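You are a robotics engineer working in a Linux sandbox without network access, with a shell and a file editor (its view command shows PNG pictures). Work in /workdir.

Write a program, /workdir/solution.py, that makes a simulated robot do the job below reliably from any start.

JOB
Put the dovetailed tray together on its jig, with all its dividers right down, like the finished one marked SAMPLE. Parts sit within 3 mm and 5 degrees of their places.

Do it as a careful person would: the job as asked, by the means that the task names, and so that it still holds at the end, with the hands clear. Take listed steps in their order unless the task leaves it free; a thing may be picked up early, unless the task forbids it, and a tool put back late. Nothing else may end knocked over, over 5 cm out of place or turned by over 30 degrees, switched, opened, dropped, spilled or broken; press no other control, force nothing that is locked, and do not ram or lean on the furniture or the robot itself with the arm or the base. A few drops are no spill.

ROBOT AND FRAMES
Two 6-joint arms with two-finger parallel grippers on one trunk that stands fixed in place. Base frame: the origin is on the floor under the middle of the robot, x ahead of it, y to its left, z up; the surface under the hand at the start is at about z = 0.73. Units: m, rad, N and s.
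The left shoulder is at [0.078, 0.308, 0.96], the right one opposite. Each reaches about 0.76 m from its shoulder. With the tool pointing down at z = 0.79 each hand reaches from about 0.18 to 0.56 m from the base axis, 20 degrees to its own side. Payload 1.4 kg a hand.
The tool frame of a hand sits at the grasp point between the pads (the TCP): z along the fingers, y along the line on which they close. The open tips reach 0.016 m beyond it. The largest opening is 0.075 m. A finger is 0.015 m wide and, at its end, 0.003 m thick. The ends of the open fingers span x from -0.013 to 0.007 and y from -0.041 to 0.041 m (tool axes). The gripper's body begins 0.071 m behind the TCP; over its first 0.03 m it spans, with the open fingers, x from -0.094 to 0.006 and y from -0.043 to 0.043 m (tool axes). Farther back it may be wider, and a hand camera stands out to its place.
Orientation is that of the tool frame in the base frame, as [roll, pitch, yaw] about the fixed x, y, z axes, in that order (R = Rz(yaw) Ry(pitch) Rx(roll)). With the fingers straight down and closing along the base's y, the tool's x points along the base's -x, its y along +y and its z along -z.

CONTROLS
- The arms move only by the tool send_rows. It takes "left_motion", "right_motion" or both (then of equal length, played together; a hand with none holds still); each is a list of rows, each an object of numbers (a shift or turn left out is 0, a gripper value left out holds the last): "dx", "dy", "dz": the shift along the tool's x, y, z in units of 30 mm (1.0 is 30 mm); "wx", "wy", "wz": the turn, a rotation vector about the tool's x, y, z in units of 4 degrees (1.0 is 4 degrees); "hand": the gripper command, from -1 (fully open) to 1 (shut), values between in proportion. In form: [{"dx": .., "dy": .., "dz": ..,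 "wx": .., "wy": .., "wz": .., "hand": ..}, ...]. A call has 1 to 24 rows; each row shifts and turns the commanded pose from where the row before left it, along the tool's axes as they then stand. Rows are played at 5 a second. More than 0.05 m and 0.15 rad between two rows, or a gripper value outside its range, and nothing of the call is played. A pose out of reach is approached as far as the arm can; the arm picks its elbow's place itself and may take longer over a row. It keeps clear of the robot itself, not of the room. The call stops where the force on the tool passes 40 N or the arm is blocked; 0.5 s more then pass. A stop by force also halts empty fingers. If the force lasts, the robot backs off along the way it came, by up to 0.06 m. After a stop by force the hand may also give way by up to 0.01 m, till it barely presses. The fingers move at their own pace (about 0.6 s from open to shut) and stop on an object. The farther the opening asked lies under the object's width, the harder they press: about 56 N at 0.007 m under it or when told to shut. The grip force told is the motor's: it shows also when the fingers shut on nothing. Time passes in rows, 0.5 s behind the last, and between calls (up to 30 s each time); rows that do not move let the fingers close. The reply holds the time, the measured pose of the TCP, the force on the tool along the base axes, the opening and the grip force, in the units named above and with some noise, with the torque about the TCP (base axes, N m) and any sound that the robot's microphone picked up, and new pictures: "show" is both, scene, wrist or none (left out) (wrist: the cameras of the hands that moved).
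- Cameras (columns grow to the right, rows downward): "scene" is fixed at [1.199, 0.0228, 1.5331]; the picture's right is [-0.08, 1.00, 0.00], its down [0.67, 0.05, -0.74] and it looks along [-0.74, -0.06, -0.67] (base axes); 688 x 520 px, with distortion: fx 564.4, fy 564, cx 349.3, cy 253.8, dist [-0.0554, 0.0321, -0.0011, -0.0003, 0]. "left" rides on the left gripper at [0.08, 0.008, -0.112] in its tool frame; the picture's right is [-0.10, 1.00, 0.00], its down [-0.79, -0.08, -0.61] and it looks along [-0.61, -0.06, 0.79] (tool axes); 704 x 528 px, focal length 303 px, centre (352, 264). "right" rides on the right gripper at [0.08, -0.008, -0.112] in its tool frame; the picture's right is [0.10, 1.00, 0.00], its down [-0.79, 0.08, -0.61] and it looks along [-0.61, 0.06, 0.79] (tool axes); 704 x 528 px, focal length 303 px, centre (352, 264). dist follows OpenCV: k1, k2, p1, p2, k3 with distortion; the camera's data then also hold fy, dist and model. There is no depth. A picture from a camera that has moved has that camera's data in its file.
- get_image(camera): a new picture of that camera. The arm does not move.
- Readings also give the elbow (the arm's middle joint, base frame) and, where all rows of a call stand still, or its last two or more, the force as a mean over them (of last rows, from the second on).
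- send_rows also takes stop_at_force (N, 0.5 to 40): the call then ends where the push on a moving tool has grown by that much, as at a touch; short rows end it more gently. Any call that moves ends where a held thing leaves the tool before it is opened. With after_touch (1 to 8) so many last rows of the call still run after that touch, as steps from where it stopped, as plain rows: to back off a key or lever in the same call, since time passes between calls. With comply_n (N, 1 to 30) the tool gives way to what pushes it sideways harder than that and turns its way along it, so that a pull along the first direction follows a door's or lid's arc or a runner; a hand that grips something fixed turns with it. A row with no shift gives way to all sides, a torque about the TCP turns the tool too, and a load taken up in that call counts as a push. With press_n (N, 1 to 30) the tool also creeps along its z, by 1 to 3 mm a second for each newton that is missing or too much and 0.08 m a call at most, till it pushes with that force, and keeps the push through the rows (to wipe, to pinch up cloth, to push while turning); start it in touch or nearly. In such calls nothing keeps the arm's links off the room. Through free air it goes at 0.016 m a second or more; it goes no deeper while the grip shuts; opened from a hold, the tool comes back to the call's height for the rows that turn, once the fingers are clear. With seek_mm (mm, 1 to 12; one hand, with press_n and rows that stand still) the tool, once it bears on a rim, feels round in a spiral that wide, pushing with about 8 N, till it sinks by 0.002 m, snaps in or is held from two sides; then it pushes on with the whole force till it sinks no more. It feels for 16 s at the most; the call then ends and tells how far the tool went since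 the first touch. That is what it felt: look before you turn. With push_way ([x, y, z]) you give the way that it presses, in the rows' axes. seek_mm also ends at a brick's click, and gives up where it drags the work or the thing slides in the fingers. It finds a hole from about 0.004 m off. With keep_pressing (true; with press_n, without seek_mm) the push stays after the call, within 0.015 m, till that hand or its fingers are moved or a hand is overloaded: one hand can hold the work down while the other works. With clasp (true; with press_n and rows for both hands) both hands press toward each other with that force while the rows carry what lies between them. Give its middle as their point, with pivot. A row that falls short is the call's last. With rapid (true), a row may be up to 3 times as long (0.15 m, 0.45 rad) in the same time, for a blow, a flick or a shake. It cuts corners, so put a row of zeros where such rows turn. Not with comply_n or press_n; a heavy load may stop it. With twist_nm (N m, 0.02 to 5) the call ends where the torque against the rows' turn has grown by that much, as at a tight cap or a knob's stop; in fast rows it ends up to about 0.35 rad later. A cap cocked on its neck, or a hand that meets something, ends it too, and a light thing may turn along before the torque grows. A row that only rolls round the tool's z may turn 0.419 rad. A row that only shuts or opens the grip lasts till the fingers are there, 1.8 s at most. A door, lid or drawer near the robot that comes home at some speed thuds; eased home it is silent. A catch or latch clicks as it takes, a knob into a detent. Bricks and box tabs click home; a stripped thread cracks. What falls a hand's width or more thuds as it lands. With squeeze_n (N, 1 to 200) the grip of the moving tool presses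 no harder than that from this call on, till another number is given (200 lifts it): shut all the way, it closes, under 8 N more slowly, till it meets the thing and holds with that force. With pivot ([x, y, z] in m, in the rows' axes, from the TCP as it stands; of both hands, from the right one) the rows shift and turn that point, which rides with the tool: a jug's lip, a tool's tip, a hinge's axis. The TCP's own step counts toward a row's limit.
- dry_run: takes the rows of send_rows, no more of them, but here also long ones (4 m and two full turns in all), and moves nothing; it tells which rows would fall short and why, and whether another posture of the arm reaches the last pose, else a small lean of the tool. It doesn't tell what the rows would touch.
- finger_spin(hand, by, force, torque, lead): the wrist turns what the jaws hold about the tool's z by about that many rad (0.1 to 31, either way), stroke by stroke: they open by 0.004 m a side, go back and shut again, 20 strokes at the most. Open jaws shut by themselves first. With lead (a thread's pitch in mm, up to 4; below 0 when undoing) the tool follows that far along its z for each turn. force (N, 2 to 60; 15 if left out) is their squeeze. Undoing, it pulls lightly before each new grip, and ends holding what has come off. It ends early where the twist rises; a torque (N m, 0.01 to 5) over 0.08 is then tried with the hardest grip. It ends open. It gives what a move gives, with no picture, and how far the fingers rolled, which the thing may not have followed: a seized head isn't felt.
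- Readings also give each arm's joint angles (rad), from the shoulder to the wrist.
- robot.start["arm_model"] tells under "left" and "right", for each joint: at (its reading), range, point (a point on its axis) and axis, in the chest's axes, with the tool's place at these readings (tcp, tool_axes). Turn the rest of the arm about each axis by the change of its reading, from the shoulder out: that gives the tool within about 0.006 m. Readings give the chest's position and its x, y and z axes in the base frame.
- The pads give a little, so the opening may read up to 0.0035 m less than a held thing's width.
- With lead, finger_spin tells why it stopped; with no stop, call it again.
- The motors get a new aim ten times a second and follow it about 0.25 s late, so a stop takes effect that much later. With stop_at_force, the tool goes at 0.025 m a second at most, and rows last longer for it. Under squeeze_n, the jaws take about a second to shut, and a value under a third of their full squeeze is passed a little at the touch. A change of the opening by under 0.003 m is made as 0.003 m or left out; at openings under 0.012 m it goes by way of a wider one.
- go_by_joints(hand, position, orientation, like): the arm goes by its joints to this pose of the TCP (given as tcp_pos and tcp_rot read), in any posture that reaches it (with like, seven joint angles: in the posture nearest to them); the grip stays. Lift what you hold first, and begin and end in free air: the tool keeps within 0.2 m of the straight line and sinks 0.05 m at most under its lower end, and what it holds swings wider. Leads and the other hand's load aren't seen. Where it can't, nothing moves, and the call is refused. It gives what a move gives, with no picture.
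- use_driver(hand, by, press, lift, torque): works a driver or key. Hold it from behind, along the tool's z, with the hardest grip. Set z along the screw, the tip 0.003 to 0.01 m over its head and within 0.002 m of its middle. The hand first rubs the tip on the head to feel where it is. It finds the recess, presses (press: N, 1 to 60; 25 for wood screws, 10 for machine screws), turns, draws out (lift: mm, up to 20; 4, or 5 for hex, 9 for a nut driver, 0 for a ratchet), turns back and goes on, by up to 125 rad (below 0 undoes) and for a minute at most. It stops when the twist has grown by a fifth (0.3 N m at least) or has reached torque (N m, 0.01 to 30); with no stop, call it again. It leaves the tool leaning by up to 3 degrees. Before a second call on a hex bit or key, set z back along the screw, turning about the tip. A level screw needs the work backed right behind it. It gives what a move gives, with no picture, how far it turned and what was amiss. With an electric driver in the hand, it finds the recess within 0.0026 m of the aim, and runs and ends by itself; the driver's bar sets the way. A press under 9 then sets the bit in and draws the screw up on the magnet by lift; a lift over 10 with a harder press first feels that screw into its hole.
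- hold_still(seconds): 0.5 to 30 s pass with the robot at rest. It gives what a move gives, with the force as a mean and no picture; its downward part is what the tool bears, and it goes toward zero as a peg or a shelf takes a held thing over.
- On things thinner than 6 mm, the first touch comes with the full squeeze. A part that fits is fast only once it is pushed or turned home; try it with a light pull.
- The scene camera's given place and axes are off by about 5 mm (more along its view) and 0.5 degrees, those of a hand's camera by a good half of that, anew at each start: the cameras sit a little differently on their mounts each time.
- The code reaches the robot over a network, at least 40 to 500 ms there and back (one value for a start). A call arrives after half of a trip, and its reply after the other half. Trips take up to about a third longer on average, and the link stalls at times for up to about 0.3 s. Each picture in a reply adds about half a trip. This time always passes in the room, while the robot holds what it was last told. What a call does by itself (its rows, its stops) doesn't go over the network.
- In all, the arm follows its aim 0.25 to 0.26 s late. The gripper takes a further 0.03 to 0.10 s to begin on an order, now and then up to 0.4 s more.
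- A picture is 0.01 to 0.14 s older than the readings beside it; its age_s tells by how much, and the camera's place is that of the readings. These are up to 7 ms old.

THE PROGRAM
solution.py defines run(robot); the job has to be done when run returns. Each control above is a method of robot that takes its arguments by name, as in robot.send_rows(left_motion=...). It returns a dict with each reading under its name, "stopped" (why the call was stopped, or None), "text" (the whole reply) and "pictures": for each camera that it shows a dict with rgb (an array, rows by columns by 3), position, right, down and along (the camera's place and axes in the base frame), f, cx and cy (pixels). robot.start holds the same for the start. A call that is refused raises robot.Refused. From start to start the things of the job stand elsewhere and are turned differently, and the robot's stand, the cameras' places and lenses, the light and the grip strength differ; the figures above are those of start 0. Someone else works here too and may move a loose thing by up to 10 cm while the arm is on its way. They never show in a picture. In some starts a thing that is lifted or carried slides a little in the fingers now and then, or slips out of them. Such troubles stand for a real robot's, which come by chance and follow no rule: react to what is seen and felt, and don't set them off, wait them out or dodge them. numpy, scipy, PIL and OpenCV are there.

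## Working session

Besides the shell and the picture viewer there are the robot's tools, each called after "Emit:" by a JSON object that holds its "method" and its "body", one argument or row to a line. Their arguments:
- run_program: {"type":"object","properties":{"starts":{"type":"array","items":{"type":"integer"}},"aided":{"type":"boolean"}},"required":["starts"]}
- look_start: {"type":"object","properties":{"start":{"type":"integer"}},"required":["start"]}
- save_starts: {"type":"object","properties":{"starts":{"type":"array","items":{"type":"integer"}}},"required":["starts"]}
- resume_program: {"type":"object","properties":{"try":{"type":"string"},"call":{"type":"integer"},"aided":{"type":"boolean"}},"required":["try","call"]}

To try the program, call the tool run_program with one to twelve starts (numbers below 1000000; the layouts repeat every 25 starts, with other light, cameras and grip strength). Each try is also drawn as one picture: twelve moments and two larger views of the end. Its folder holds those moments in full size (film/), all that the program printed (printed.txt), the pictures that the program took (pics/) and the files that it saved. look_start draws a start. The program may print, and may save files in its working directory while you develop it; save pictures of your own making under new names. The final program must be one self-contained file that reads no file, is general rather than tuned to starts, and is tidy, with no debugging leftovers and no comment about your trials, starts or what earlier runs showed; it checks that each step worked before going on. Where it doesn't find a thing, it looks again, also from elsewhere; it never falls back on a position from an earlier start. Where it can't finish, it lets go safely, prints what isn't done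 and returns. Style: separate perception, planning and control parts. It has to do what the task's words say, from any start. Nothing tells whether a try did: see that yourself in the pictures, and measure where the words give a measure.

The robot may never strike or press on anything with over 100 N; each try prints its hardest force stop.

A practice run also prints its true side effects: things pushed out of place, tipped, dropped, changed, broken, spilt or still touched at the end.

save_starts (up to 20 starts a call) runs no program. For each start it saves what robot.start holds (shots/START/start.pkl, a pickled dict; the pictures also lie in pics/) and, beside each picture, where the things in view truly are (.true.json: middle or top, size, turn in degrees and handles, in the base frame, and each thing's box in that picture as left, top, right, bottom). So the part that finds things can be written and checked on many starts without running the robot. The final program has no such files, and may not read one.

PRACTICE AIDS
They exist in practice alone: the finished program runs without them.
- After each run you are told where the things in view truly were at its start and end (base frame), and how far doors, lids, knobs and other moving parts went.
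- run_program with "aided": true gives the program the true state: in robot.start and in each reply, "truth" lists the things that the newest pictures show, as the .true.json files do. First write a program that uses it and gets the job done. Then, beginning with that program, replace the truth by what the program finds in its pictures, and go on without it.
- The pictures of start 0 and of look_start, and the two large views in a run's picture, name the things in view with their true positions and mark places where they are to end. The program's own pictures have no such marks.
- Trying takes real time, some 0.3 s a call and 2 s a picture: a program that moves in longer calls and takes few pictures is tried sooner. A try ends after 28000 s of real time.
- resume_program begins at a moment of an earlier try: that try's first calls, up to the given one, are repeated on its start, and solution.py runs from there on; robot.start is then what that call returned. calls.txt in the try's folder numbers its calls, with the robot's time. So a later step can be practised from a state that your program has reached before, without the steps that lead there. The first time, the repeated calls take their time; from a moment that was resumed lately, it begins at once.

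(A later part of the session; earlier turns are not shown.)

```bash
cd /workdir && cat src/a_geom.py src/b_model.py
```

```text
"""Assembles the dovetailed tray on its jig: sides, ends, long dividers, short dividers.

Perception fits models of the jig, the parts and the fingers to the edges in each picture.
Planning picks, for every part, the arms, grasps and set-downs that carry it to its seat.
Control steers the soft arms by what the hand cameras see and checks every step.
"""
import contextlib
import itertools
import math
from collections import Counter, namedtuple

import cv2
import numpy as np
from scipy.spatial import ConvexHull
from scipy.spatial.transform import Rotation
import sys; sys.path.insert(0, '/workdir/dev'); import devlog as dev  #DEV

MM = 0.001
DEG = math.pi / 180
HANDS = ("left", "right")
OTHER = dict(zip(HANDS, reversed(HANDS)))


# ============================================================================
# Rigid transforms
# ============================================================================

def turn(vector):
    """Rotation matrix of a rotation vector."""
    return cv2.Rodrigues(np.asarray(vector, float))[0]


def rotvec(rotation):
    return Rotation.from_matrix(rotation).as_rotvec()


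def pose(position=(0, 0, 0), rotation=None):
    out = np.eye(4)
    out[:3, 3] = position
    if rotation is not None:
        out[:3, :3] = rotation
    return out


def shift(x=0.0, y=0.0, z=0.0):
    return pose((x, y, z))


def spin(x=0.0, y=0.0, z=0.0):
    return pose(rotation=turn((x, y, z)))


def inverse(t):
    return pose(-t[:3, :3].T @ t[:3, 3], t[:3, :3].T)


def apply(t, points):
    return np.asarray(points) @ t[:3, :3].T + t[:3, 3]


def nudge(step):
    """Pose of a six-vector: shift, then rotation vector."""
    return pose(step[:3], turn(step[3:]))


def offset(a, b):
    """Six-vector that leads from pose a to pose b, in the axes of a."""
    d = inverse(a) @ b
    return np.r_[d[:3, 3], rotvec(d[:3, :3])]


def blend(a, b, share):
    return a @ nudge(offset(a, b) * share)


def spread(mm, degrees):
    """Six-vector from lengths in mm and angles in degrees, each one number or three."""
    return np.r_[np.broadcast_to(mm, 3) * MM, np.broadcast_to(degrees, 3) * DEG]


def heading(t):
    return math.atan2(t[1, 0], t[0, 0])


def wrapped(angle):
    return (angle + math.pi) % (2 * math.pi) - math.pi


def unit(vector):
    return vector / np.linalg.norm(vector)


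class Frame:
    """A pose within a parent frame, with the solid that sits there, if any."""

    def __init__(self, local, parent=None, shape=None):
        self.local, self.parent, self.shape = local, parent, shape

    @property
    def world(self):
        return self.parent.world @ self.local if self.parent else self.local

    def put(self, world):
        self.local = inverse(self.parent.world) @ world if self.parent else world

    def attach(self, parent):
        world = self.world
        self.parent = parent
        self.put(world)

    def rides_on(self, other):
        return self is other or (self.parent is not None and self.parent.rides_on(other))
from a_geom import *


# ============================================================================
# Models of the jig, the parts and the gripper (drawn in mm)
# ============================================================================

TABLE, BOARD, PLY, OAK, WALNUT, BIRCH, METAL = range(7)
ALBEDO = np.array([[215, 180, 135], [85, 72, 70], [170, 140, 95], [195, 150, 95],
                   [105, 72, 58], [200, 185, 145], [60, 62, 66]], float)
SAMPLE_STEP = 1.2 * MM
OVERLAP = 1.5 * MM  # solids that seem to overlap by more can't both be where they seem


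def distinct(rows):
    """Indices of the rows that are not repeats."""
    return np.unique(np.round(rows, 5) + 0.0, axis=0, return_index=True)[1]


class Shape:
    """A solid made of convex pieces, with points sampled along its true edges."""

    def __init__(self, pieces, material, traced=True):
        self.material, self.traced = material, traced
        planes, points, tangents, ranks = [], [], [], []
        pieces = [np.array(piece, float) * MM for piece in pieces]
        for piece in pieces:
            hull = ConvexHull(piece)
            faces = hull.equations
            planes.append(faces[distinct(faces)])
            for face, neighbours in enumerate(hull.neighbors):
                for corner, other in enumerate(neighbours):
                    a, b = piece[np.delete(hull.simplices[face], corner)]
                    count = int(np.linalg.norm(b - a) / SAMPLE_STEP)
                    if other > face and faces[face, :3] @ faces[other, :3] < 0.99 and count > 1:
                        points.append(a + np.outer((np.arange(count) + 0.5) / count, b - a))
                        tangents.append(np.tile(unit(b - a), (count, 1)))
                        ranks.append(np.arange(count) - count // 2)
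        most = max(map(len, planes))
        self.planes = np.array([np.vstack([p] + [p[:1]] * (most - len(p))) for p in planes], np.float32)
        self.corners = np.vstack(pieces)
        self.low, self.high = self.corners.min(0), self.corners.max(0)
        points, tangents, ranks = map(np.concatenate, (points, tangents, ranks))
        keep = np.sort(distinct(points))
        keep = keep[self._creased(points[keep], tangents[keep])]
        self.points, self.tangents, self.ranks = points[keep], tangents[keep], ranks[keep]
        self.probes = np.vstack([self.points[self.ranks % 4 == 0]] + [piece.mean(0) for piece in pieces])

    def _creased(self, points, tangents):
        """Tells edges of the whole solid from mere seams between its pieces."""
        a = np.cross(tangents, (0.31, 0.57, 0.76))
        a /= np.linalg.norm(a, axis=1)[:, None]
        b = np.cross(tangents, a)
        inside = sum(self.distance(points + 0.05 * MM * (a * math.cos(t) + b * math.sin(t))) < 0
                     for t in np.arange(24) * math.pi / 12)
        return (inside != 12) & (inside != 24)

    def distance(self, points):
        """Lower bound of each point's distance from the solid; below zero inside."""
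        heights = points.astype(np.float32) @ self.planes[..., :3].reshape(-1, 3).T + self.planes[..., 3].ravel()
        return heights.reshape(len(points), *self.planes.shape[:2]).max(2).min(1)

    def gap(self, points, enough):
        near = points[((points > self.low - enough) & (points < self.high + enough)).all(1)]
        return min(enough, self.distance(near).min()) if len(near) else enough

    def cast(self, origin, rays):
        """Indices of the rays that may hit, with depth and normal of their first hit."""
        with np.errstate(all="ignore"):
            a, b = (self.low - origin) / rays, (self.high - origin) / rays
            far = np.maximum(a, b).min(1)
            index = np.flatnonzero((np.minimum(a, b).max(1) <= far) & (far > 0))
            normals = self.planes[..., :3]
            slope = (rays[index].astype(np.float32) @ normals.reshape(-1, 3).T).reshape(-1, *normals.shape[:2])
            crossing = -(normals @ origin.astype(np.float32) + self.planes[..., 3]) / slope
            entries = np.where(slope < 0, crossing, -np.inf)
            depth = entries.max(2)
            depth[(depth > np.where(slope >= 0, crossing, np.inf).min(2)) | (depth <= 0)] = np.inf
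        piece, row = depth.argmin(1), np.arange(len(index))
        return index, depth[row, piece], normals[piece, entries[row, piece].argmax(1)]


def box(x0, x1, y0, y1, z0, z1):
    return list(itertools.product((x0, x1), (y0, y1), (z0, z1)))


def prism(outline, z0, z1):
    return [(x, y, z) for x, y in outline for z in (z0, z1)]


def mirrored(pieces):
    return pieces + [[(-x, y, z) for x, y, z in piece] for piece in pieces]


def side_shape():
    half = [box(23.4, 56.6, 3, 7, 0, 48), box(63.4, 80, 3, 7, 0, 48), box(55, 85, -4, 4, -8, 0),
            prism([(80, -0.3), (80, 7), (100.05, 7), (97.95, -0.3)], 0, 48),
            prism([(120, -0.3), (120, 7), (107.95, 7), (110.05, -0.3)], 0, 48)]
    middle = [box(-120, 120, -7, -0.3, 0, 48), box(-80, 80, -0.3, 3, 0, 48), box(-16.6, 16.6, 3, 7, 0, 48)]
    return Shape(mirrored(half) + middle, OAK)


def end_shape():
    tail = (prism([(63.6, -3.4), (63.6, 3.4), (71, 5.45), (71, -5.45)], 4.4, 43.6)
            + prism([(63.6, -2.2), (63.6, 2.2), (69.5, 4.2), (69.5, -4.2)], 0, 48))
    middle = [box(-63.6, 63.6, -7, 3, 0, 48), box(-18.1, 18.1, 3, 7, 0, 48)]
    return Shape(mirrored([box(24.9, 63.6, 3, 7, 0, 48), tail]) + middle, WALNUT)


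def divider_shape(length, slots, web):
    def octagon(x0, x1, z0, z1, cut):
        return [(x0 + cut, z0), (x1 - cut, z0), (x1, z0 + cut), (x1, z1 - cut),
                (x1 - cut, z1), (x0 + cut, z1), (x0, z1 - cut), (x0, z0 + cut)]

    def tooth(x0, x1):
        return ([(x, y, z) for x, z in octagon(x0, x1, 0, 40, 1.6) for y in (-2.5, 2.5)]
                + [(x, y, z) for x, z in octagon(x0 + 0.5, x1 - 0.5, 0.5, 39.5, 1.35) for y in (-3, 3)])

    cuts = [-length / 2] + [slot + wall for slot in slots for wall in (-3.4, 3.4)] + [length / 2]
    teeth = [tooth(a, b) for a, b in zip(cuts[::2], cuts[1::2])]
    return Shape(teeth + [box(6 - length / 2, length / 2 - 6, -3, 3, *web)], BIRCH)


def bottom_shape():
    half = [box(75.4, 84, -126, 126, 0, 12), box(66.6, 75.4, -126, -85.4, 0, 12),
            box(66.6, 75.4, -54.6, 54.6, 0, 12), box(66.6, 75.4, 85.4, 126, 0, 12)]
    return Shape(mirrored(half) + [box(-66.6, 66.6, -126, 126, 0, 12)], OAK)


def corner_blocks_shape():
    return Shape(mirrored([piece for s in (-1, 1) for piece in (
        box(84.8, 96.4, s * 100.7, s * 138.4, 0, 8), box(58.7, 84.8, s * 126.8, s * 138.4, 0, 8))]), BIRCH)


def rack_shape(rails, y0, y1, slots):
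    cuts = [y0] + [y + s * (width + 1.3) / 2 for y, width in slots for s in (-1, 1)] + [y1]
    pieces = [box(x - 6.9, x + 6.9, y0, y1, 0, 10) for x in rails]
    pieces += [box(x - 6.9, x + 6.9, a, b, 10, 23.8) for x in rails for a, b in zip(cuts[::2], cuts[1::2])]
    return Shape(pieces, BIRCH)


# A finger in sections along the tool's z: z, near x, far x, inner y and outer y from the pad's plane.
FINGER = [(16, 0.4, -4, 1.6, 2), (10, 6.3, -4.6, 0.1, 2.8), (0, 5.9, -14.8, 0.1, 4.7), (-20, 7.3, -32, 1.1, 7.7),
          (-40, 6.3, -48, 2, 17.3), (-56, 6.8, -60, 2.9, 23.3), (-66, 3.3, -70, 1.4, 25.5)]


def finger_shape(sign):
    rings = [[(x, sign * y, z) for x in (near, far) for y in (inner, outer)] for z, near, far, inner, outer in FINGER]
    return Shape([a + b for a, b in zip(rings, rings[1:])], METAL)


FINGER_SHAPES = [finger_shape(1), finger_shape(-1)]
CARRIAGE_SHAPES = [Shape([box(-75, 7, -s * 36, s * 28, -82, -62)], METAL, traced=False) for s in (1, -1)]
PALM_SHAPE = Shape([box(-96, 9, -46, 46, -104, -69), box(-80, 4, -38, 38, -200, -104)], METAL, traced=False)
CAMERA_SHAPE = Shape([box(0, 102, -28, 28, -135, -92)], METAL, traced=False)

# A part's frame: x along it, y through it toward its grooves, z up from its foot.
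# It enters its seat at x = -reach and x = reach, and then sinks by `sink`.
Kind = namedtuple("Kind", "name shape length thickness height reach sink weight reversible")
SIDE = Kind("side", side_shape(), *np.array([240, 14, 48, 80, 8]) * MM, 1.1, False)
END = Kind("end", end_shape(), *np.array([142, 14, 48, 68, 48]) * MM, 0.55, False)
LONG = Kind("long divider", divider_shape(201, (-60, -20, 20, 60), (1, 19.5)),
            *np.array([201, 6, 40, 98, 48]) * MM, 0.3, True)
SHORT = Kind("short divider", divider_shape(135, (-21.5, 21.5), (20.5, 39)),
             *np.array([135, 6, 40, 65, 48]) * MM, 0.2, True)

# The jig's frame: on the board's top, under the middle of the tray's bottom, y along the board.
BOARD_HEIGHT = 20 * MM
FLOOR = 12 * MM
RACK_DEPTH = 13.8 * MM
BOTTOM_SHAPE = bottom_shape()
JIG_SHAPES = [
    Shape([box(-102, 162, -390, 390, -20, 0)], BOARD),
    corner_blocks_shape(),
    rack_shape((5, 55), 185, 355, [(200, 6), (244, 6), (290, 14), (340, 14)]),
    rack_shape((-37, 37), -376, -153, [(-361, 14), (-316, 14), (-276, 6), (-240, 6), (-204, 6), (-168, 6)])]


def spot(x, y, z, degrees):
    return shift(x * MM, y * MM, z * MM) @ spin(z=degrees * DEG)


SLOTS = ([(SIDE, spot(30, y, 10, 0)) for y in (290, 340)] + [(END, spot(0, y, 10, 180)) for y in (-316, -361)]
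         + [(LONG, spot(30, y, 10, 0)) for y in (200, 244)]
         + [(SHORT, spot(0, y, 10, 0)) for y in (-168, -204, -240, -276)])

# A seat's hosts are the seats of the parts that hold its two ends; a side is held by the bottom.
Seat = namedtuple("Seat", "name kind spot hosts")
SEATS = [
    Seat("far side", SIDE, spot(71, 0, 12, 90), ()),
    Seat("near side", SIDE, spot(-71, 0, 12, -90), ()),
    Seat("right end", END, spot(0, -104, 12, 0), ("near side", "far side")),
    Seat("left end", END, spot(0, 104, 12, 180), ("far side", "near side")),
    Seat("far long divider", LONG, spot(21.5, 0, 12, 90), ("right end", "left end")),
    Seat("near long divider", LONG, spot(-21.5, 0, 12, 90), ("right end", "left end")),
] + [Seat(f"short divider {i + 1}", SHORT, spot(0, y, 12, 0), ("near side", "far side"))
     for i, y in enumerate((60, 20, -20, -60))]


# A place where a part stands safely till it is gripped anew, how deep it sinks in there, and a cost.
Berth = namedtuple("Berth", "spot depth cost")


def berths(kind):
    """The racks' slots, places on the tray's bottom, and places on the table before the jig."""
    found = [Berth(slot @ spin(z=flip), RACK_DEPTH, 0.0) for fits, slot in SLOTS if fits is kind for flip in (0, math.pi)]
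    if kind is SIDE:  # across a near corner of the bottom, with the tenons hanging free
        for sign, degrees, flip in itertools.product((-1, 1), (35, 45, 55, 65), (0, 180)):
            c, s = math.cos(degrees * DEG), math.sin(degrees * DEG)
            place = spot(55 * c - 4 * s - 89, sign * (131 - 55 * s + 4 * c), 12, sign * degrees + flip)
            found.append(Berth(place, 0.0, 1.0))
    for degrees in (60, 90, 120, -60, -90, -120):
        if kind is END:
            found.append(Berth(spot(-10, 0, 12, degrees), 0.0, 1.0))
        found.append(Berth(spot(-165, 0, -20 - kind.shape.low[2] / MM, degrees), 0.0, 1.5 if kind is END else 20.0))
    return found


def gripper_solids(tool, opening):
    """The solids of a hand, each as (shape, pose)."""
    fingers = [(shape, tool @ shift(y=sign * opening / 2)) for shape, sign in zip(FINGER_SHAPES, (1, -1))]
    return fingers + [(PALM_SHAPE, tool), (CAMERA_SHAPE, tool)]


def clearance(solids, obstacles, enough=8 * MM):
    """Least gap between solids and the shapes of some frames; below zero where they overlap."""
    gap = enough
    for obstacle in obstacles:
        back = inverse(obstacle.world)
        for shape, place in solids:
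            relative = back @ place
            gap = obstacle.shape.gap(apply(relative, shape.probes), gap)
            gap = shape.gap(apply(inverse(relative), obstacle.shape.probes), gap)
            if gap < -OVERLAP:
                return gap
    return gap


def lowest(solids):
    return min(apply(place, shape.corners)[:, 2].min() for shape, place in solids)
```

```bash
cd /workdir && cat src/c_vision.py src/d_kinematics.py
```

```text
from b_model import *


# ============================================================================
# Perception: fitting the models to the edges in a picture
# ============================================================================

PLAIN_CONTRAST = 90  # from here on, shade doesn't change which side of an edge is the brighter


class Outline:
    """Points on the edges that a picture should show."""

    def __init__(self, bodies, owner, points, tangents, contrast, clean):
        self.bodies, self.owner, self.points, self.tangents = bodies, owner, points, tangents
        self.contrast, self.clean = contrast, clean

    def of(self, bodies):
        return np.isin(self.owner, [i for i, body in enumerate(self.bodies) if body in bodies])

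    def riding_on(self, frame):
        return np.array([body.rides_on(frame) for body in self.bodies])[self.owner]


class View:
    """One picture, with the frame of the camera that took it.

    Edges are sampled every `spacing` pixels, on the bodies named in `subjects` or else on all.
    The bodies in `foreground` show in this picture alone.
    """

    def __init__(self, picture, camera, spacing=5.0, subjects=None, foreground=()):
        self.camera, self.spacing, self.subjects, self.foreground = camera, spacing, subjects, list(foreground)
        self.focal = np.array([picture["f"], picture.get("fy", picture["f"])])
        self.centre = np.array([picture["cx"], picture["cy"]]) - 0.5
        self.rgb = np.asarray(picture["rgb"])
        if np.any(picture.get("dist", 0)):
            matrix = np.array([[self.focal[0], 0, self.centre[0]], [0, self.focal[1], self.centre[1]], [0, 0, 1]])
            self.rgb = cv2.undistort(self.rgb, matrix, np.asarray(picture["dist"], float))
        self.image = cv2.GaussianBlur(self.rgb.astype(np.float32), (0, 0), 0.6)
        self.size = np.array(self.rgb.shape[1::-1])
        self._maps = {}

    def project(self, points):
        return points[..., :2] / points[..., 2:] * self.focal + self.centre

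    def rays(self, pixels):
        return np.column_stack([(pixels - self.centre) / self.focal, np.ones(len(pixels))])

    def cast(self, bodies, pixels):
        """Depth, normal and index of the body seen at each pixel (-1 for none)."""
        rays, camera = self.rays(pixels), self.camera.world
        depth, normal, owner = np.full(len(rays), np.inf), np.zeros((len(rays), 3)), np.full(len(rays), -1)
        for i, body in enumerate(bodies):
            world = body.world
            seen_from = inverse(world) @ camera
            index, far, facing = body.shape.cast(seen_from[:3, 3], rays @ seen_from[:3, :3].T)
            nearer = far < depth[index]
            index = index[nearer]
            depth[index], normal[index], owner[index] = far[nearer], facing[nearer] @ world[:3, :3].T, i
        return depth, normal, owner

    def locate(self, bodies, owner, points, tangents):
        """Camera coordinates, pixels and image normals of edge points, and the pixels that a metre of edge takes."""
        to_camera = inverse(self.camera.world)
        poses = np.array([to_camera @ body.world for body in bodies])[owner]
        place = np.einsum("nij,nj->ni", poses[:, :3, :3], points) + poses[:, :3, 3]
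        place[:, 2] = np.maximum(place[:, 2], 1e-4)
        pixels = self.project(place)
        along = self.project(place + 1e-5 * np.einsum("nij,nj->ni", poses[:, :3, :3], tangents)) - pixels
        stretch = np.linalg.norm(along, axis=1) + 1e-12
        return place, pixels, along[:, ::-1] * (-1, 1) / stretch[:, None], stretch / 1e-5

    def outline(self, bodies, only=None):
        """The visible edges of the bodies, or of some of them."""
        bodies = bodies + self.foreground
        only = only or self.subjects or bodies
        traced = [(i, body.shape) for i, body in enumerate(bodies) if body.shape.traced and body in only]
        owner = np.concatenate([np.full(len(shape.points), i) for i, shape in traced])
        points, tangents, ranks = (np.concatenate([getattr(shape, name) for _, shape in traced])
                                   for name in ("points", "tangents", "ranks"))
        place, pixels, normal, stretch = self.locate(bodies, owner, points, tangents)
        every = np.clip(np.round(self.spacing / (stretch * SAMPLE_STEP)), 1, 40).astype(int)
        keep = np.flatnonzero((place[:, 2] > 0.03) & (ranks % every == 0) & (stretch * place[:, 2] > 0.1 * self.focal[0])
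                              & ((pixels > 5) & (pixels < self.size - 6)).all(1))
        keep = keep[self.cast(bodies, pixels[keep])[0] > place[keep, 2] - 0.5 * MM]
        across = np.array([-2.5, -0.3, 0.3, 2.5])[:, None, None] * normal[keep]
        depth, facing, seen = self.cast(bodies, (pixels[keep] + across).reshape(-1, 2))
        depth, facing, seen = np.minimum(depth, 9).reshape(4, -1), facing.reshape(4, -1, 3), seen.reshape(4, -1)
        material = np.array([body.shape.material for body in bodies] + [TABLE])[seen]
        upward = np.where(seen < 0, 1, facing[..., 2])
        material[(material == BOARD) & (upward < 0.5)] = PLY
        colour = ALBEDO[material] * (0.62 + 0.38 * np.clip(upward, 0, 1))[..., None]

        def alike(a, b):
            return (seen[a] == seen[b]) & (((facing[a] - facing[b]) ** 2).sum(1) < 0.1)

        edge = (~alike(1, 2) | (np.abs(depth[1] - depth[2]) > 4 * MM)) & (seen[1:3] == owner[keep]).any(0)
        edge &= (material[1:3] != METAL).any(0)
        edge &= np.array([body.shape.traced for body in bodies] + [True])[seen].all(0)
        edge &= (material[1:3] != METAL).all(0) | (np.array([b.shape.material for b in bodies])[owner[keep]] == METAL)
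        clean = alike(0, 1) & alike(2, 3)
        keep = keep[edge]
        return Outline(bodies, owner[keep], points[keep], tangents[keep], (colour[2] - colour[1])[edge], clean[edge])

    def match(self, pixels, normal, contrast, reach):
        """Offset along each normal to the picture's best-fitting edge, and that edge's strength."""
        steps = np.arange(-reach - 1.5, reach + 1.51, 0.5)
        line = pixels[:, None] + steps[None, :, None] * normal[:, None]
        along = normal[:, None, ::-1] * (1, -1)
        profile = sum(cv2.remap(self.image, (line + k * along).astype(np.float32), None, cv2.INTER_CUBIC,
                                borderMode=cv2.BORDER_REPLICATE) for k in (-1.5, 0, 1.5)) / 3
        slope, steps = profile[:, 2:] - profile[:, :-2], steps[2:-2]
        size = np.linalg.norm(contrast, axis=1)[:, None]
        signed = (slope * (contrast / (size + 1e-9))[:, None]).sum(2)
        score = np.where(size > PLAIN_CONTRAST, signed, np.linalg.norm(slope, axis=2))
        before, here, after = score[:, :-2], score[:, 1:-1], score[:, 2:]
        peak = (here > before) & (here >= after) & (here > 5)
        merit = np.where(peak, np.sqrt(np.abs(here)) * np.exp(-0.5 * (steps / (0.7 * reach)) ** 2), 0)
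        best = np.arange(len(pixels)), merit.argmax(1)
        found = merit[best] > 0
        fine = 0.25 * (before[best] - after[best]) / np.minimum(before[best] - 2 * here[best] + after[best], -1e-6)
        return np.where(found, steps[best[1]] + fine, 0), np.where(found, here[best], 0)

    def edge_maps(self, blur):
        """For 12 directions, how near each pixel is to an edge brightening that way; then 6 for either way."""
        if 0 not in self._maps:
            smooth = np.log(cv2.GaussianBlur(self.image, (0, 0), 0.9) + 15)
            gx, gy = (cv2.Sobel(smooth, cv2.CV_32F, *order) / 8 for order in ((1, 0), (0, 1)))
            channel = (gx ** 2 + gy ** 2).argmax(2)[..., None]
            gx, gy = (np.take_along_axis(g, channel, 2)[..., 0] for g in (gx, gy))
            size = np.hypot(gx, gy) + 1e-6
            strength = np.clip(size / 0.035 - 0.3, 0, 1)
            maps = [np.clip((gx * math.cos(a) + gy * math.sin(a)) / size, 0, 1) ** 8 * strength
                    for a in np.arange(12) * math.pi / 6]
            self._maps[0] = [m.astype(np.float32) for m in maps + [maps[i] + maps[i + 6] for i in range(6)]]
        if blur not in self._maps:
            self._maps[blur] = widened(self._maps[0], blur)
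        return self._maps[blur]


def widened(maps, blur):
    square = np.ones((int(blur) | 1,) * 2, np.uint8)
    return np.array([cv2.GaussianBlur(cv2.dilate(m, square), (0, 0), 0.6 * blur) for m in maps])


def camera_pose(picture):
    axes = np.column_stack([picture["right"], picture["down"], picture["along"]])
    return pose(picture["position"], Rotation.from_matrix(axes).as_matrix())


def measure(view, outline, reach):
    place, pixels, normal, _ = view.locate(outline.bodies, outline.owner, outline.points, outline.tangents)
    if not len(place):
        return place, normal, np.zeros(0), np.zeros(0)
    return (place, normal) + view.match(pixels, normal, outline.contrast, reach)


def sensitivity(view, outline, place, normal, frames):
    """How many pixels each edge point moves along its normal as the frames shift and turn."""
    scaled = normal * view.focal / place[:, 2:]
    gradient = np.column_stack([scaled, -(scaled * place[:, :2]).sum(1) / place[:, 2]])
    columns = []
    for frame in frames:
        seen = inverse(view.camera.world) @ frame.world
        sign = outline.riding_on(frame).astype(float) - view.camera.rides_on(frame)
        pull = gradient @ seen[:3, :3] * sign[:, None]
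        columns += [pull, np.cross((place - seen[:3, 3]) @ seen[:3, :3], pull)]
    return np.hstack(columns)


def fit(views, bodies, beliefs, reaches=(5, 3, 2, 2), only=None):
    """Moves the frames in `beliefs`, a dict of frame: (expected local pose, spread), onto the pictures' edges."""
    frames = list(beliefs)
    stiffness = np.concatenate([beliefs[frame][1] for frame in frames]) ** -2.0
    outlines, moved = None, math.inf
    for reach in reaches:
        if moved > 1.0:
            outlines, moved = [view.outline(bodies, only) for view in views], 0.0
        rows = []
        for view, outline in zip(views, outlines):
            place, normal, miss, strength = measure(view, outline, reach)
            trust = np.minimum(strength / 25, 1) * np.where(outline.clean, 1, 0.3)
            rows.append((sensitivity(view, outline, place, normal, frames), miss, trust))
        jacobian, miss, trust = map(np.concatenate, zip(*rows))
        expected = np.concatenate([offset(frame.local, beliefs[frame][0]) for frame in frames])
        step = np.zeros(len(expected))
        for _ in range(6):
            weighted = jacobian.T * (trust / (1 + ((miss - jacobian @ step) * 5 / reach) ** 2))
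            step = np.linalg.solve(weighted @ jacobian + np.diag(stiffness), weighted @ miss + stiffness * expected)
        for frame, change in zip(frames, step.reshape(-1, 6)):
            frame.local = frame.local @ nudge(change)
        moved += np.percentile(np.abs(jacobian @ step), 95) if len(miss) else 0
    return Evidence(views, [view.outline(bodies, only) for view in views] if moved > 1.0 else outlines)


class Evidence:
    """How well pictures bear out the edges that the models predict."""

    def __init__(self, views, outlines):
        self.outlines, found, weight = outlines, [], []
        for view, outline in zip(views, outlines):
            _, _, miss, strength = measure(view, outline, 2)
            found.append((strength > 0) & (np.abs(miss) < 0.9))
            weight.append(np.clip(np.linalg.norm(outline.contrast, axis=1) / 60, 0.25, 1) * np.where(outline.clean, 1, 0.4))
        self.found, self.weight = np.concatenate(found), np.concatenate(weight)

    def _weights(self, bodies):
        return self.weight * np.concatenate([outline.of(bodies) for outline in self.outlines])

    def amount(self, *bodies):
        return self._weights(bodies).sum()

    def support(self, *bodies):
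        """The share of the bodies' edges that was found."""
        return self._weights(bodies) @ self.found / (self.amount(*bodies) + 2)

    def merit(self, *bodies):
        """How many more of the bodies' edges were found than chance would give."""
        return self._weights(bodies) @ (self.found - 0.3)


def search(view, outline, pivot, span, blurs=(7, 5, 3, 2), tries=3000, keep=1):
    """Shifts and turns of the outline about a pivot, within a span, that lay it best onto the picture's edges.

    They are returned as transforms in the base frame, the best first.
    """
    rng = np.random.default_rng(0)
    place, _, normal, _ = view.locate(outline.bodies, outline.owner, outline.points, outline.tangents)
    size = np.linalg.norm(outline.contrast, axis=1)
    chosen = np.argsort(-rng.random(len(size)) * np.minimum(size + 20, 80) * (outline.clean + 0.5))[:250]
    if len(chosen) < 8:
        return [np.eye(4)]
    normal = normal[chosen] * np.where(outline.contrast[chosen].sum(1) < 0, -1, 1)[:, None]
    direction = np.round(np.arctan2(normal[:, 1], normal[:, 0]) * 6 / math.pi).astype(int)
    layer = np.where(size[chosen] > PLAIN_CONTRAST, direction % 12, 12 + direction % 6)
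    seen = inverse(view.camera.world) @ pivot
    local = apply(inverse(seen), place[chosen])

    def project(steps):
        turns = seen[:3, :3] @ Rotation.from_rotvec(steps[:, 3:]).as_matrix()
        points = local @ turns.transpose(0, 2, 1) + apply(seen, steps[:, :3])[:, None]
        points[..., 2] = np.maximum(points[..., 2], 0.01)
        return view.project(points)

    def score(steps, blur):
        pixels = np.clip(project(steps), 0, view.size - 1).round().astype(int)
        return view.edge_maps(blur)[layer, pixels[..., 1], pixels[..., 0]].mean(1)

    base = project(np.zeros((1, 6)))
    pixels_per_unit = np.median(np.linalg.norm(project(np.eye(6) * 1e-4) - base, axis=2), axis=1) / 1e-4 + 1e-6
    steps = np.vstack([np.zeros(6), rng.uniform(-1, 1, (tries, 6)) * span])
    scores = np.concatenate([score(chunk, blurs[0]) for chunk in np.array_split(steps, tries // 2000 + 1)])
    steps = steps[np.argsort(-scores)[:40]]
    for blur in np.repeat(blurs, 2):
        jitter = rng.normal(size=(len(steps), 30, 6)) * np.minimum(span / 3, 0.5 * blur / pixels_per_unit)
        jitter[:, 0] = 0
        trials = np.clip(steps[:, None] + jitter, -1.2 * span, 1.2 * span)
        scores = score(trials.reshape(-1, 6), blur).reshape(len(steps), -1)
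        steps = trials[np.arange(len(steps)), scores.argmax(1)][np.argsort(-scores.max(1))]
        steps = steps[:max(12, len(steps) * 3 // 4)]
    pixels, kept = project(steps), [0]
    for i in range(1, len(steps)):
        if all(np.median(np.linalg.norm(pixels[i] - pixels[j], axis=1)) > 5 for j in kept):
            kept.append(i)
    return [pivot @ nudge(steps[i]) @ inverse(pivot) for i in kept[:keep]]


class Clues:
    """The edges in a picture that the known bodies don't account for, as a sign of where a lost plank lies."""

    COARSE = 4  # pixels to a cell of the depth map

    def __init__(self, view, bodies, near):
        self.view, self.to_camera = view, inverse(view.camera.world).astype(np.float32)
        self.scale = view.focal[0] / np.linalg.norm(apply(self.to_camera, near))
        cells = np.mgrid[:view.size[1]:self.COARSE, :view.size[0]:self.COARSE][::-1] + self.COARSE / 2
        known = view.outline(bodies)
        self.depth = view.cast(known.bodies, cells.reshape(2, -1).T)[0].reshape(cells.shape[1:])
        _, pixels, normal, _ = view.locate(known.bodies, known.owner, known.points, known.tangents)
        self.maps = np.array(view.edge_maps(0)[12:])
        stroke = normal[:, ::-1] * (1, -1) * view.spacing * 0.6
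        for layer, image in enumerate(self.maps):
            alike = np.abs(normal @ (math.cos(layer * math.pi / 6), math.sin(layer * math.pi / 6))) > 0.75
            lines = np.stack([pixels - stroke, pixels + stroke], 1)[alike].round().astype(np.int32)
            cv2.polylines(image, lines, False, 0, 4)
        self._merits = {}

    def merits(self, blur):
        """For 6 directions, how much nearer than by chance each pixel is to a stray edge; `blur` is a length."""
        if blur not in self._merits:
            maps = widened(self.maps, max(1.5, blur * self.scale))
            chance = np.array([cv2.blur(m, (int(60 * MM * self.scale),) * 2) for m in maps])
            self._merits[blur] = maps - 0.5 * chance - 0.1
        return self._merits[blur]

    def score(self, centres, rotations, half, blur):
        """How well the visible edges of boxes with these half sizes fall on stray edges."""
        turns = self.to_camera[:3, :3] @ rotations
        centres = apply(self.to_camera, centres)
        eye = -np.einsum("nji,nj->ni", turns, centres)
        width, height = self.view.size
        focal, centre, total = self.view.focal.astype(np.float32), self.view.centre.astype(np.float32), 0
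        for (along, across, count), face, edge in itertools.product(((0, 2, 7), (2, 0, 2)), (-1, 1), (-1, 1)):
            middle = centres + turns[..., 1] * (face * half[1]) + turns[..., across] * (edge * half[across])
            shares = np.linspace(-1, 1, 2 * count + 1, dtype=np.float32)[1::2]
            x, y, z = (middle[:, i] + np.outer(shares * half[along], turns[:, i, along]) for i in range(3))
            z = np.maximum(z, 0.01)
            u, v = x / z * focal[0] + centre[0], y / z * focal[1] + centre[1]
            layer = np.round(np.arctan2(u[0] - u[-1], v[-1] - v[0]) * (6 / math.pi)).astype(int) % 6
            seen = (u > 0) & (u < width - 1) & (v > 0) & (v < height - 1)
            seen &= (face * eye[:, 1] > half[1]) | (edge * eye[:, across] > half[across])
            u, v = ((w * seen + 0.5).astype(int) for w in (u, v))
            seen &= z < self.depth[v // self.COARSE, u // self.COARSE] + blur + 2 * MM
            total = total + (self.merits(blur)[layer, v, u] * seen).sum(0)
        return total


def search_plank(clues, last, half, floor, width, keep=16):
    """Poses of a box's middle above a floor that best account for stray edges; `width` widens the search."""
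    rng, half = np.random.default_rng(0), half.astype(np.float32)

    def score(steps, blur):
        rotations = Rotation.from_euler("xyz", steps[:, 3:]).as_matrix().astype(np.float32)
        total = sum(clue.score(steps[:, :3].astype(np.float32), rotations, half, blur) for clue in clues)
        total -= 3 * np.log1p(((steps[:, :2] - last[:2, 3]) ** 2).sum(1) / (0.08 * width) ** 2)
        return np.where(steps[:, 2] - np.abs(rotations[:, 2]) @ half > floor - blur, total, -np.inf)

    def best(steps, scores, count, apart):
        order = np.argsort(-scores)[:20 * count]
        cells = np.round(steps[order] / (apart * np.r_[1, 1, 1, 1 / half[2], 1 / half[0], 1 / half[0]]))
        return steps[order[np.sort(np.unique(cells, axis=0, return_index=True)[1])[:count]]]

    steps = rng.standard_t(4, (1000000, 6)) * spread((35, 35, 0), (0, 9, 14)) * width
    steps += np.r_[last[:2, 3], floor, 0, 0, heading(last)]
    steps[:, 2:4] += rng.random((len(steps), 2)) * (125 * MM, math.pi)
    steps = best(steps, np.concatenate([score(chunk, 8 * MM) for chunk in np.array_split(steps, 100)]), 3000, 8 * MM)
    for blur, count in zip(np.repeat((6, 4, 2.5, 1.5), 3) * MM, np.geomspace(2000, keep, 12).round().astype(int)):
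        jitter = rng.normal(size=(len(steps), 24, 6)) * 0.6 * blur * np.r_[2, 2, 1, 1 / half[2], 1 / half[0], 1 / half[0]]
        jitter *= rng.random(jitter.shape) < 0.6
        jitter[:, 0] = 0
        trials = steps[:, None] + jitter
        scores = score(trials.reshape(-1, 6), blur).reshape(len(steps), -1)
        steps = best(trials[np.arange(len(steps)), scores.argmax(1)], scores.max(1), count, 12 * MM)
    dev.say("    plank scores", score(steps, blur).round(1))  #DEV
    return [pose(step[:3], Rotation.from_euler("xyz", step[3:]).as_matrix()) for step in steps]
from c_vision import *


# ============================================================================
# Kinematics
# ============================================================================

JOINTS = [0, 1, 3, 4, 5, 6]
SWING, SHOULDER, ELBOW, PITCH, ROLL, TWIST = range(6)
LEAST_BEND = 0.15  # of the elbow


def read_tool(reply, hand):
    return pose(reply[hand + "_tcp_pos"], Rotation.from_euler("xyz", reply[hand + "_tcp_rot"]).as_matrix())


def angle_about(axis, a, b):
    """Angle that turns vector a toward vector b about an axis."""
    across = axis[0] * (a[1] * b[2] - a[2] * b[1]) + axis[1] * (a[2] * b[0] - a[0] * b[2]) \
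        + axis[2] * (a[0] * b[1] - a[1] * b[0])
    return math.atan2(across, a @ b - (a @ axis) * (b @ axis))


class Kinematics:
    """An arm with a vertical swing, three parallel pitch joints, and a roll and a twist that cross."""

    def __init__(self, start, hand):
        model = start["arm_model"][hand]
        chest = pose(start["chest position"], Rotation.from_matrix(np.array(start["chest axes"]).T).as_matrix())
        self.rest = np.array(model["at"])[JOINTS]
        self.limits = np.array(model["range"])[JOINTS]
        self.points = apply(chest, np.array(model["point"])[JOINTS])
        self.axes = np.array([unit(chest[:3, :3] @ model["axis"][j]) for j in JOINTS])
        self.tool = chest @ pose(model["tcp"], Rotation.from_matrix(np.array(model["tool_axes"]).T).as_matrix())
        self.wrist = self.points[TWIST] + self.axes[TWIST] * (self.axes[TWIST] @ (self.points[ROLL] - self.points[TWIST]))
        self.wrist_in_tool = apply(inverse(self.tool), self.wrist)
        self.upper, self.fore = np.diff(self.points[SHOULDER:PITCH + 1], axis=0)
        self.straight = self.rest[ELBOW] - angle_about(self.axes[ELBOW], self.upper, self.fore)

    def chain(self, q):
        """Pose of the tool, and point and direction of every joint's axis."""
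        rotation, position, points, axes = np.eye(3), np.zeros(3), [], []
        for axis, point, angle in zip(self.axes, self.points, q - self.rest):
            points.append(rotation @ point + position)
            axes.append(rotation @ axis)
            rotation = rotation @ turn(axis * angle)
            position = points[-1] - rotation @ point
        return pose(position, rotation) @ self.tool, np.array(points), np.array(axes)

    def forward(self, q):
        return self.chain(q)[0]

    def jacobian(self, q, point=None):
        tool, points, axes = self.chain(q)
        return np.vstack([np.cross(axes, (tool[:3, 3] if point is None else point) - points).T, axes.T])

    def inverse(self, tool):
        """Joint angles, elbow up, for a pose of the tool; where it is too far, the arm stretches toward it."""
        swing, pitch, roll, twist = self.axes[[SWING, PITCH, ROLL, TWIST]]
        base = self.points[SWING]
        wrist = apply(tool, self.wrist_in_tool) - base
        q = np.zeros(6)
        q[SWING] = angle_about(swing, self.wrist - base, wrist)
        back = turn(-swing * q[SWING])
        rotation = back @ tool[:3, :3] @ self.tool[:3, :3].T
        pointing = rotation @ twist
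        level = np.cross(pitch, roll) * np.sign(np.cross(pitch, roll) @ twist)
        q[ROLL] = angle_about(roll, twist, level * math.sqrt(max(0, 1 - (pointing @ pitch) ** 2)) + pitch * (pointing @ pitch))
        rolled = turn(roll * q[ROLL])
        total = angle_about(pitch, rolled @ twist, pointing)
        pitched = turn(pitch * total)
        q[TWIST] = angle_about(twist, roll, (pitched @ rolled).T @ rotation @ roll)
        reach = back @ wrist + base - pitched @ (self.wrist - self.points[PITCH]) - self.points[SHOULDER]
        a, b = np.linalg.norm(self.upper), np.linalg.norm(self.fore)
        bend = (reach @ reach - a * a - b * b) / (2 * a * b)
        q[ELBOW] = self.straight + math.acos(np.clip(bend, -1, math.cos(LEAST_BEND))) - self.rest[ELBOW]
        q[SHOULDER] = angle_about(pitch, self.upper + turn(pitch * q[ELBOW]) @ self.fore, reach)
        q[PITCH] = total - q[SHOULDER] - q[ELBOW]
        return wrapped(q + self.rest)

    def margin(self, q):
        """Angle left to the nearest joint limit or to the straight elbow."""
        return min((q - self.limits[:, 0]).min(), (self.limits[:, 1] - q).min(),
                   (q[ELBOW] - self.straight - LEAST_BEND) / 2)

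    def read(self, reply, hand):
        """Joint angles of a reply, refined by its finer reading of the tool's position."""
        q = np.array(reply[hand + "_joint angles"])[JOINTS]
        model, read = self.forward(q), read_tool(reply, hand)
        weight = np.r_[[1 / 0.00008] * 3, [1 / 0.0004] * 3]
        error = np.r_[read[:3, 3] - model[:3, 3], rotvec(read[:3, :3] @ model[:3, :3].T)]
        system = np.vstack([self.jacobian(q) * weight[:, None], np.eye(6) / 0.0004])
        return q + np.linalg.lstsq(system, np.r_[error * weight, np.zeros(6)], rcond=None)[0]


class Calibration:
    """Learns from the hand camera where the tool truly is for given joint readings."""

    PRIOR = np.r_[[0.025] * 6, 0.0, 0.04, 0.06, 0.1, 0.1, 0.0, spread(8, 0.4), spread(2, 0.4)]
    RIPPLE, NOISE = spread(2, 0.3), spread(1.2, 0.2)

    def __init__(self, kinematics):
        self.kinematics, self.samples = kinematics, []
        self.weights = self.last_miss = None

    def _features(self, q):
        """Effects on the tool of offsets of the joints, their sag, and offsets of the base and of the tool."""
        tool, points, axes = self.kinematics.chain(q)
        levers = np.cross(axes, tool[:3, 3] - points)
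        joints = np.vstack([levers.T, axes.T])
        base, hand = np.eye(6), np.kron(np.eye(2), tool[:3, :3])
        base[:3, 3:] = np.cross(np.eye(3), tool[:3, 3] - points[SHOULDER]).T
        return np.hstack([joints, joints * levers[:, 2], base, hand]) * self.PRIOR

    def _covariance(self, q, features):
        closeness = np.exp(-((self.qs - q) ** 2).sum(1) / (2 * 0.4 ** 2))
        return features @ self.features.T + np.kron(closeness, np.diag(self.RIPPLE ** 2))

    def _error(self, q):
        if self.weights is None:
            return np.zeros(6)
        recent = math.exp(-((self.qs[-1] - q) ** 2).sum() / (2 * 0.3 ** 2))
        return self._covariance(q, self._features(q)) @ self.weights + recent * self.last_miss

    def add(self, q, true_tool):
        read = self.kinematics.forward(q)
        error = np.r_[true_tool[:3, 3] - read[:3, 3], rotvec(true_tool[:3, :3] @ read[:3, :3].T)]
        self.samples = [s for s in self.samples if np.abs(s[0] - q).max() > 0.06][-50:] + [(q, self._features(q), error)]
        self.qs = np.array([s[0] for s in self.samples])
        self.features = np.vstack([s[1] for s in self.samples])
        matrix = np.vstack([self._covariance(*s[:2]) for s in self.samples]) + np.diag(np.tile(self.NOISE ** 2, len(self.qs)))
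        self.weights = np.linalg.solve(matrix, np.concatenate([s[2] for s in self.samples]))
        self.last_miss = self.weights[-6:] * self.NOISE ** 2

    def forward(self, q):
        read, error = self.kinematics.forward(q), self._error(q)
        return pose(read[:3, 3] + error[:3], turn(error[3:]) @ read[:3, :3])

    def inverse(self, tool):
        """Joint readings that put the true tool at a pose."""
        q = self.kinematics.inverse(tool)
        for _ in range(4):
            error = self._error(q)
            q = self.kinematics.inverse(pose(tool[:3, 3] - error[:3], turn(-error[3:]) @ tool[:3, :3]))
        return q
```

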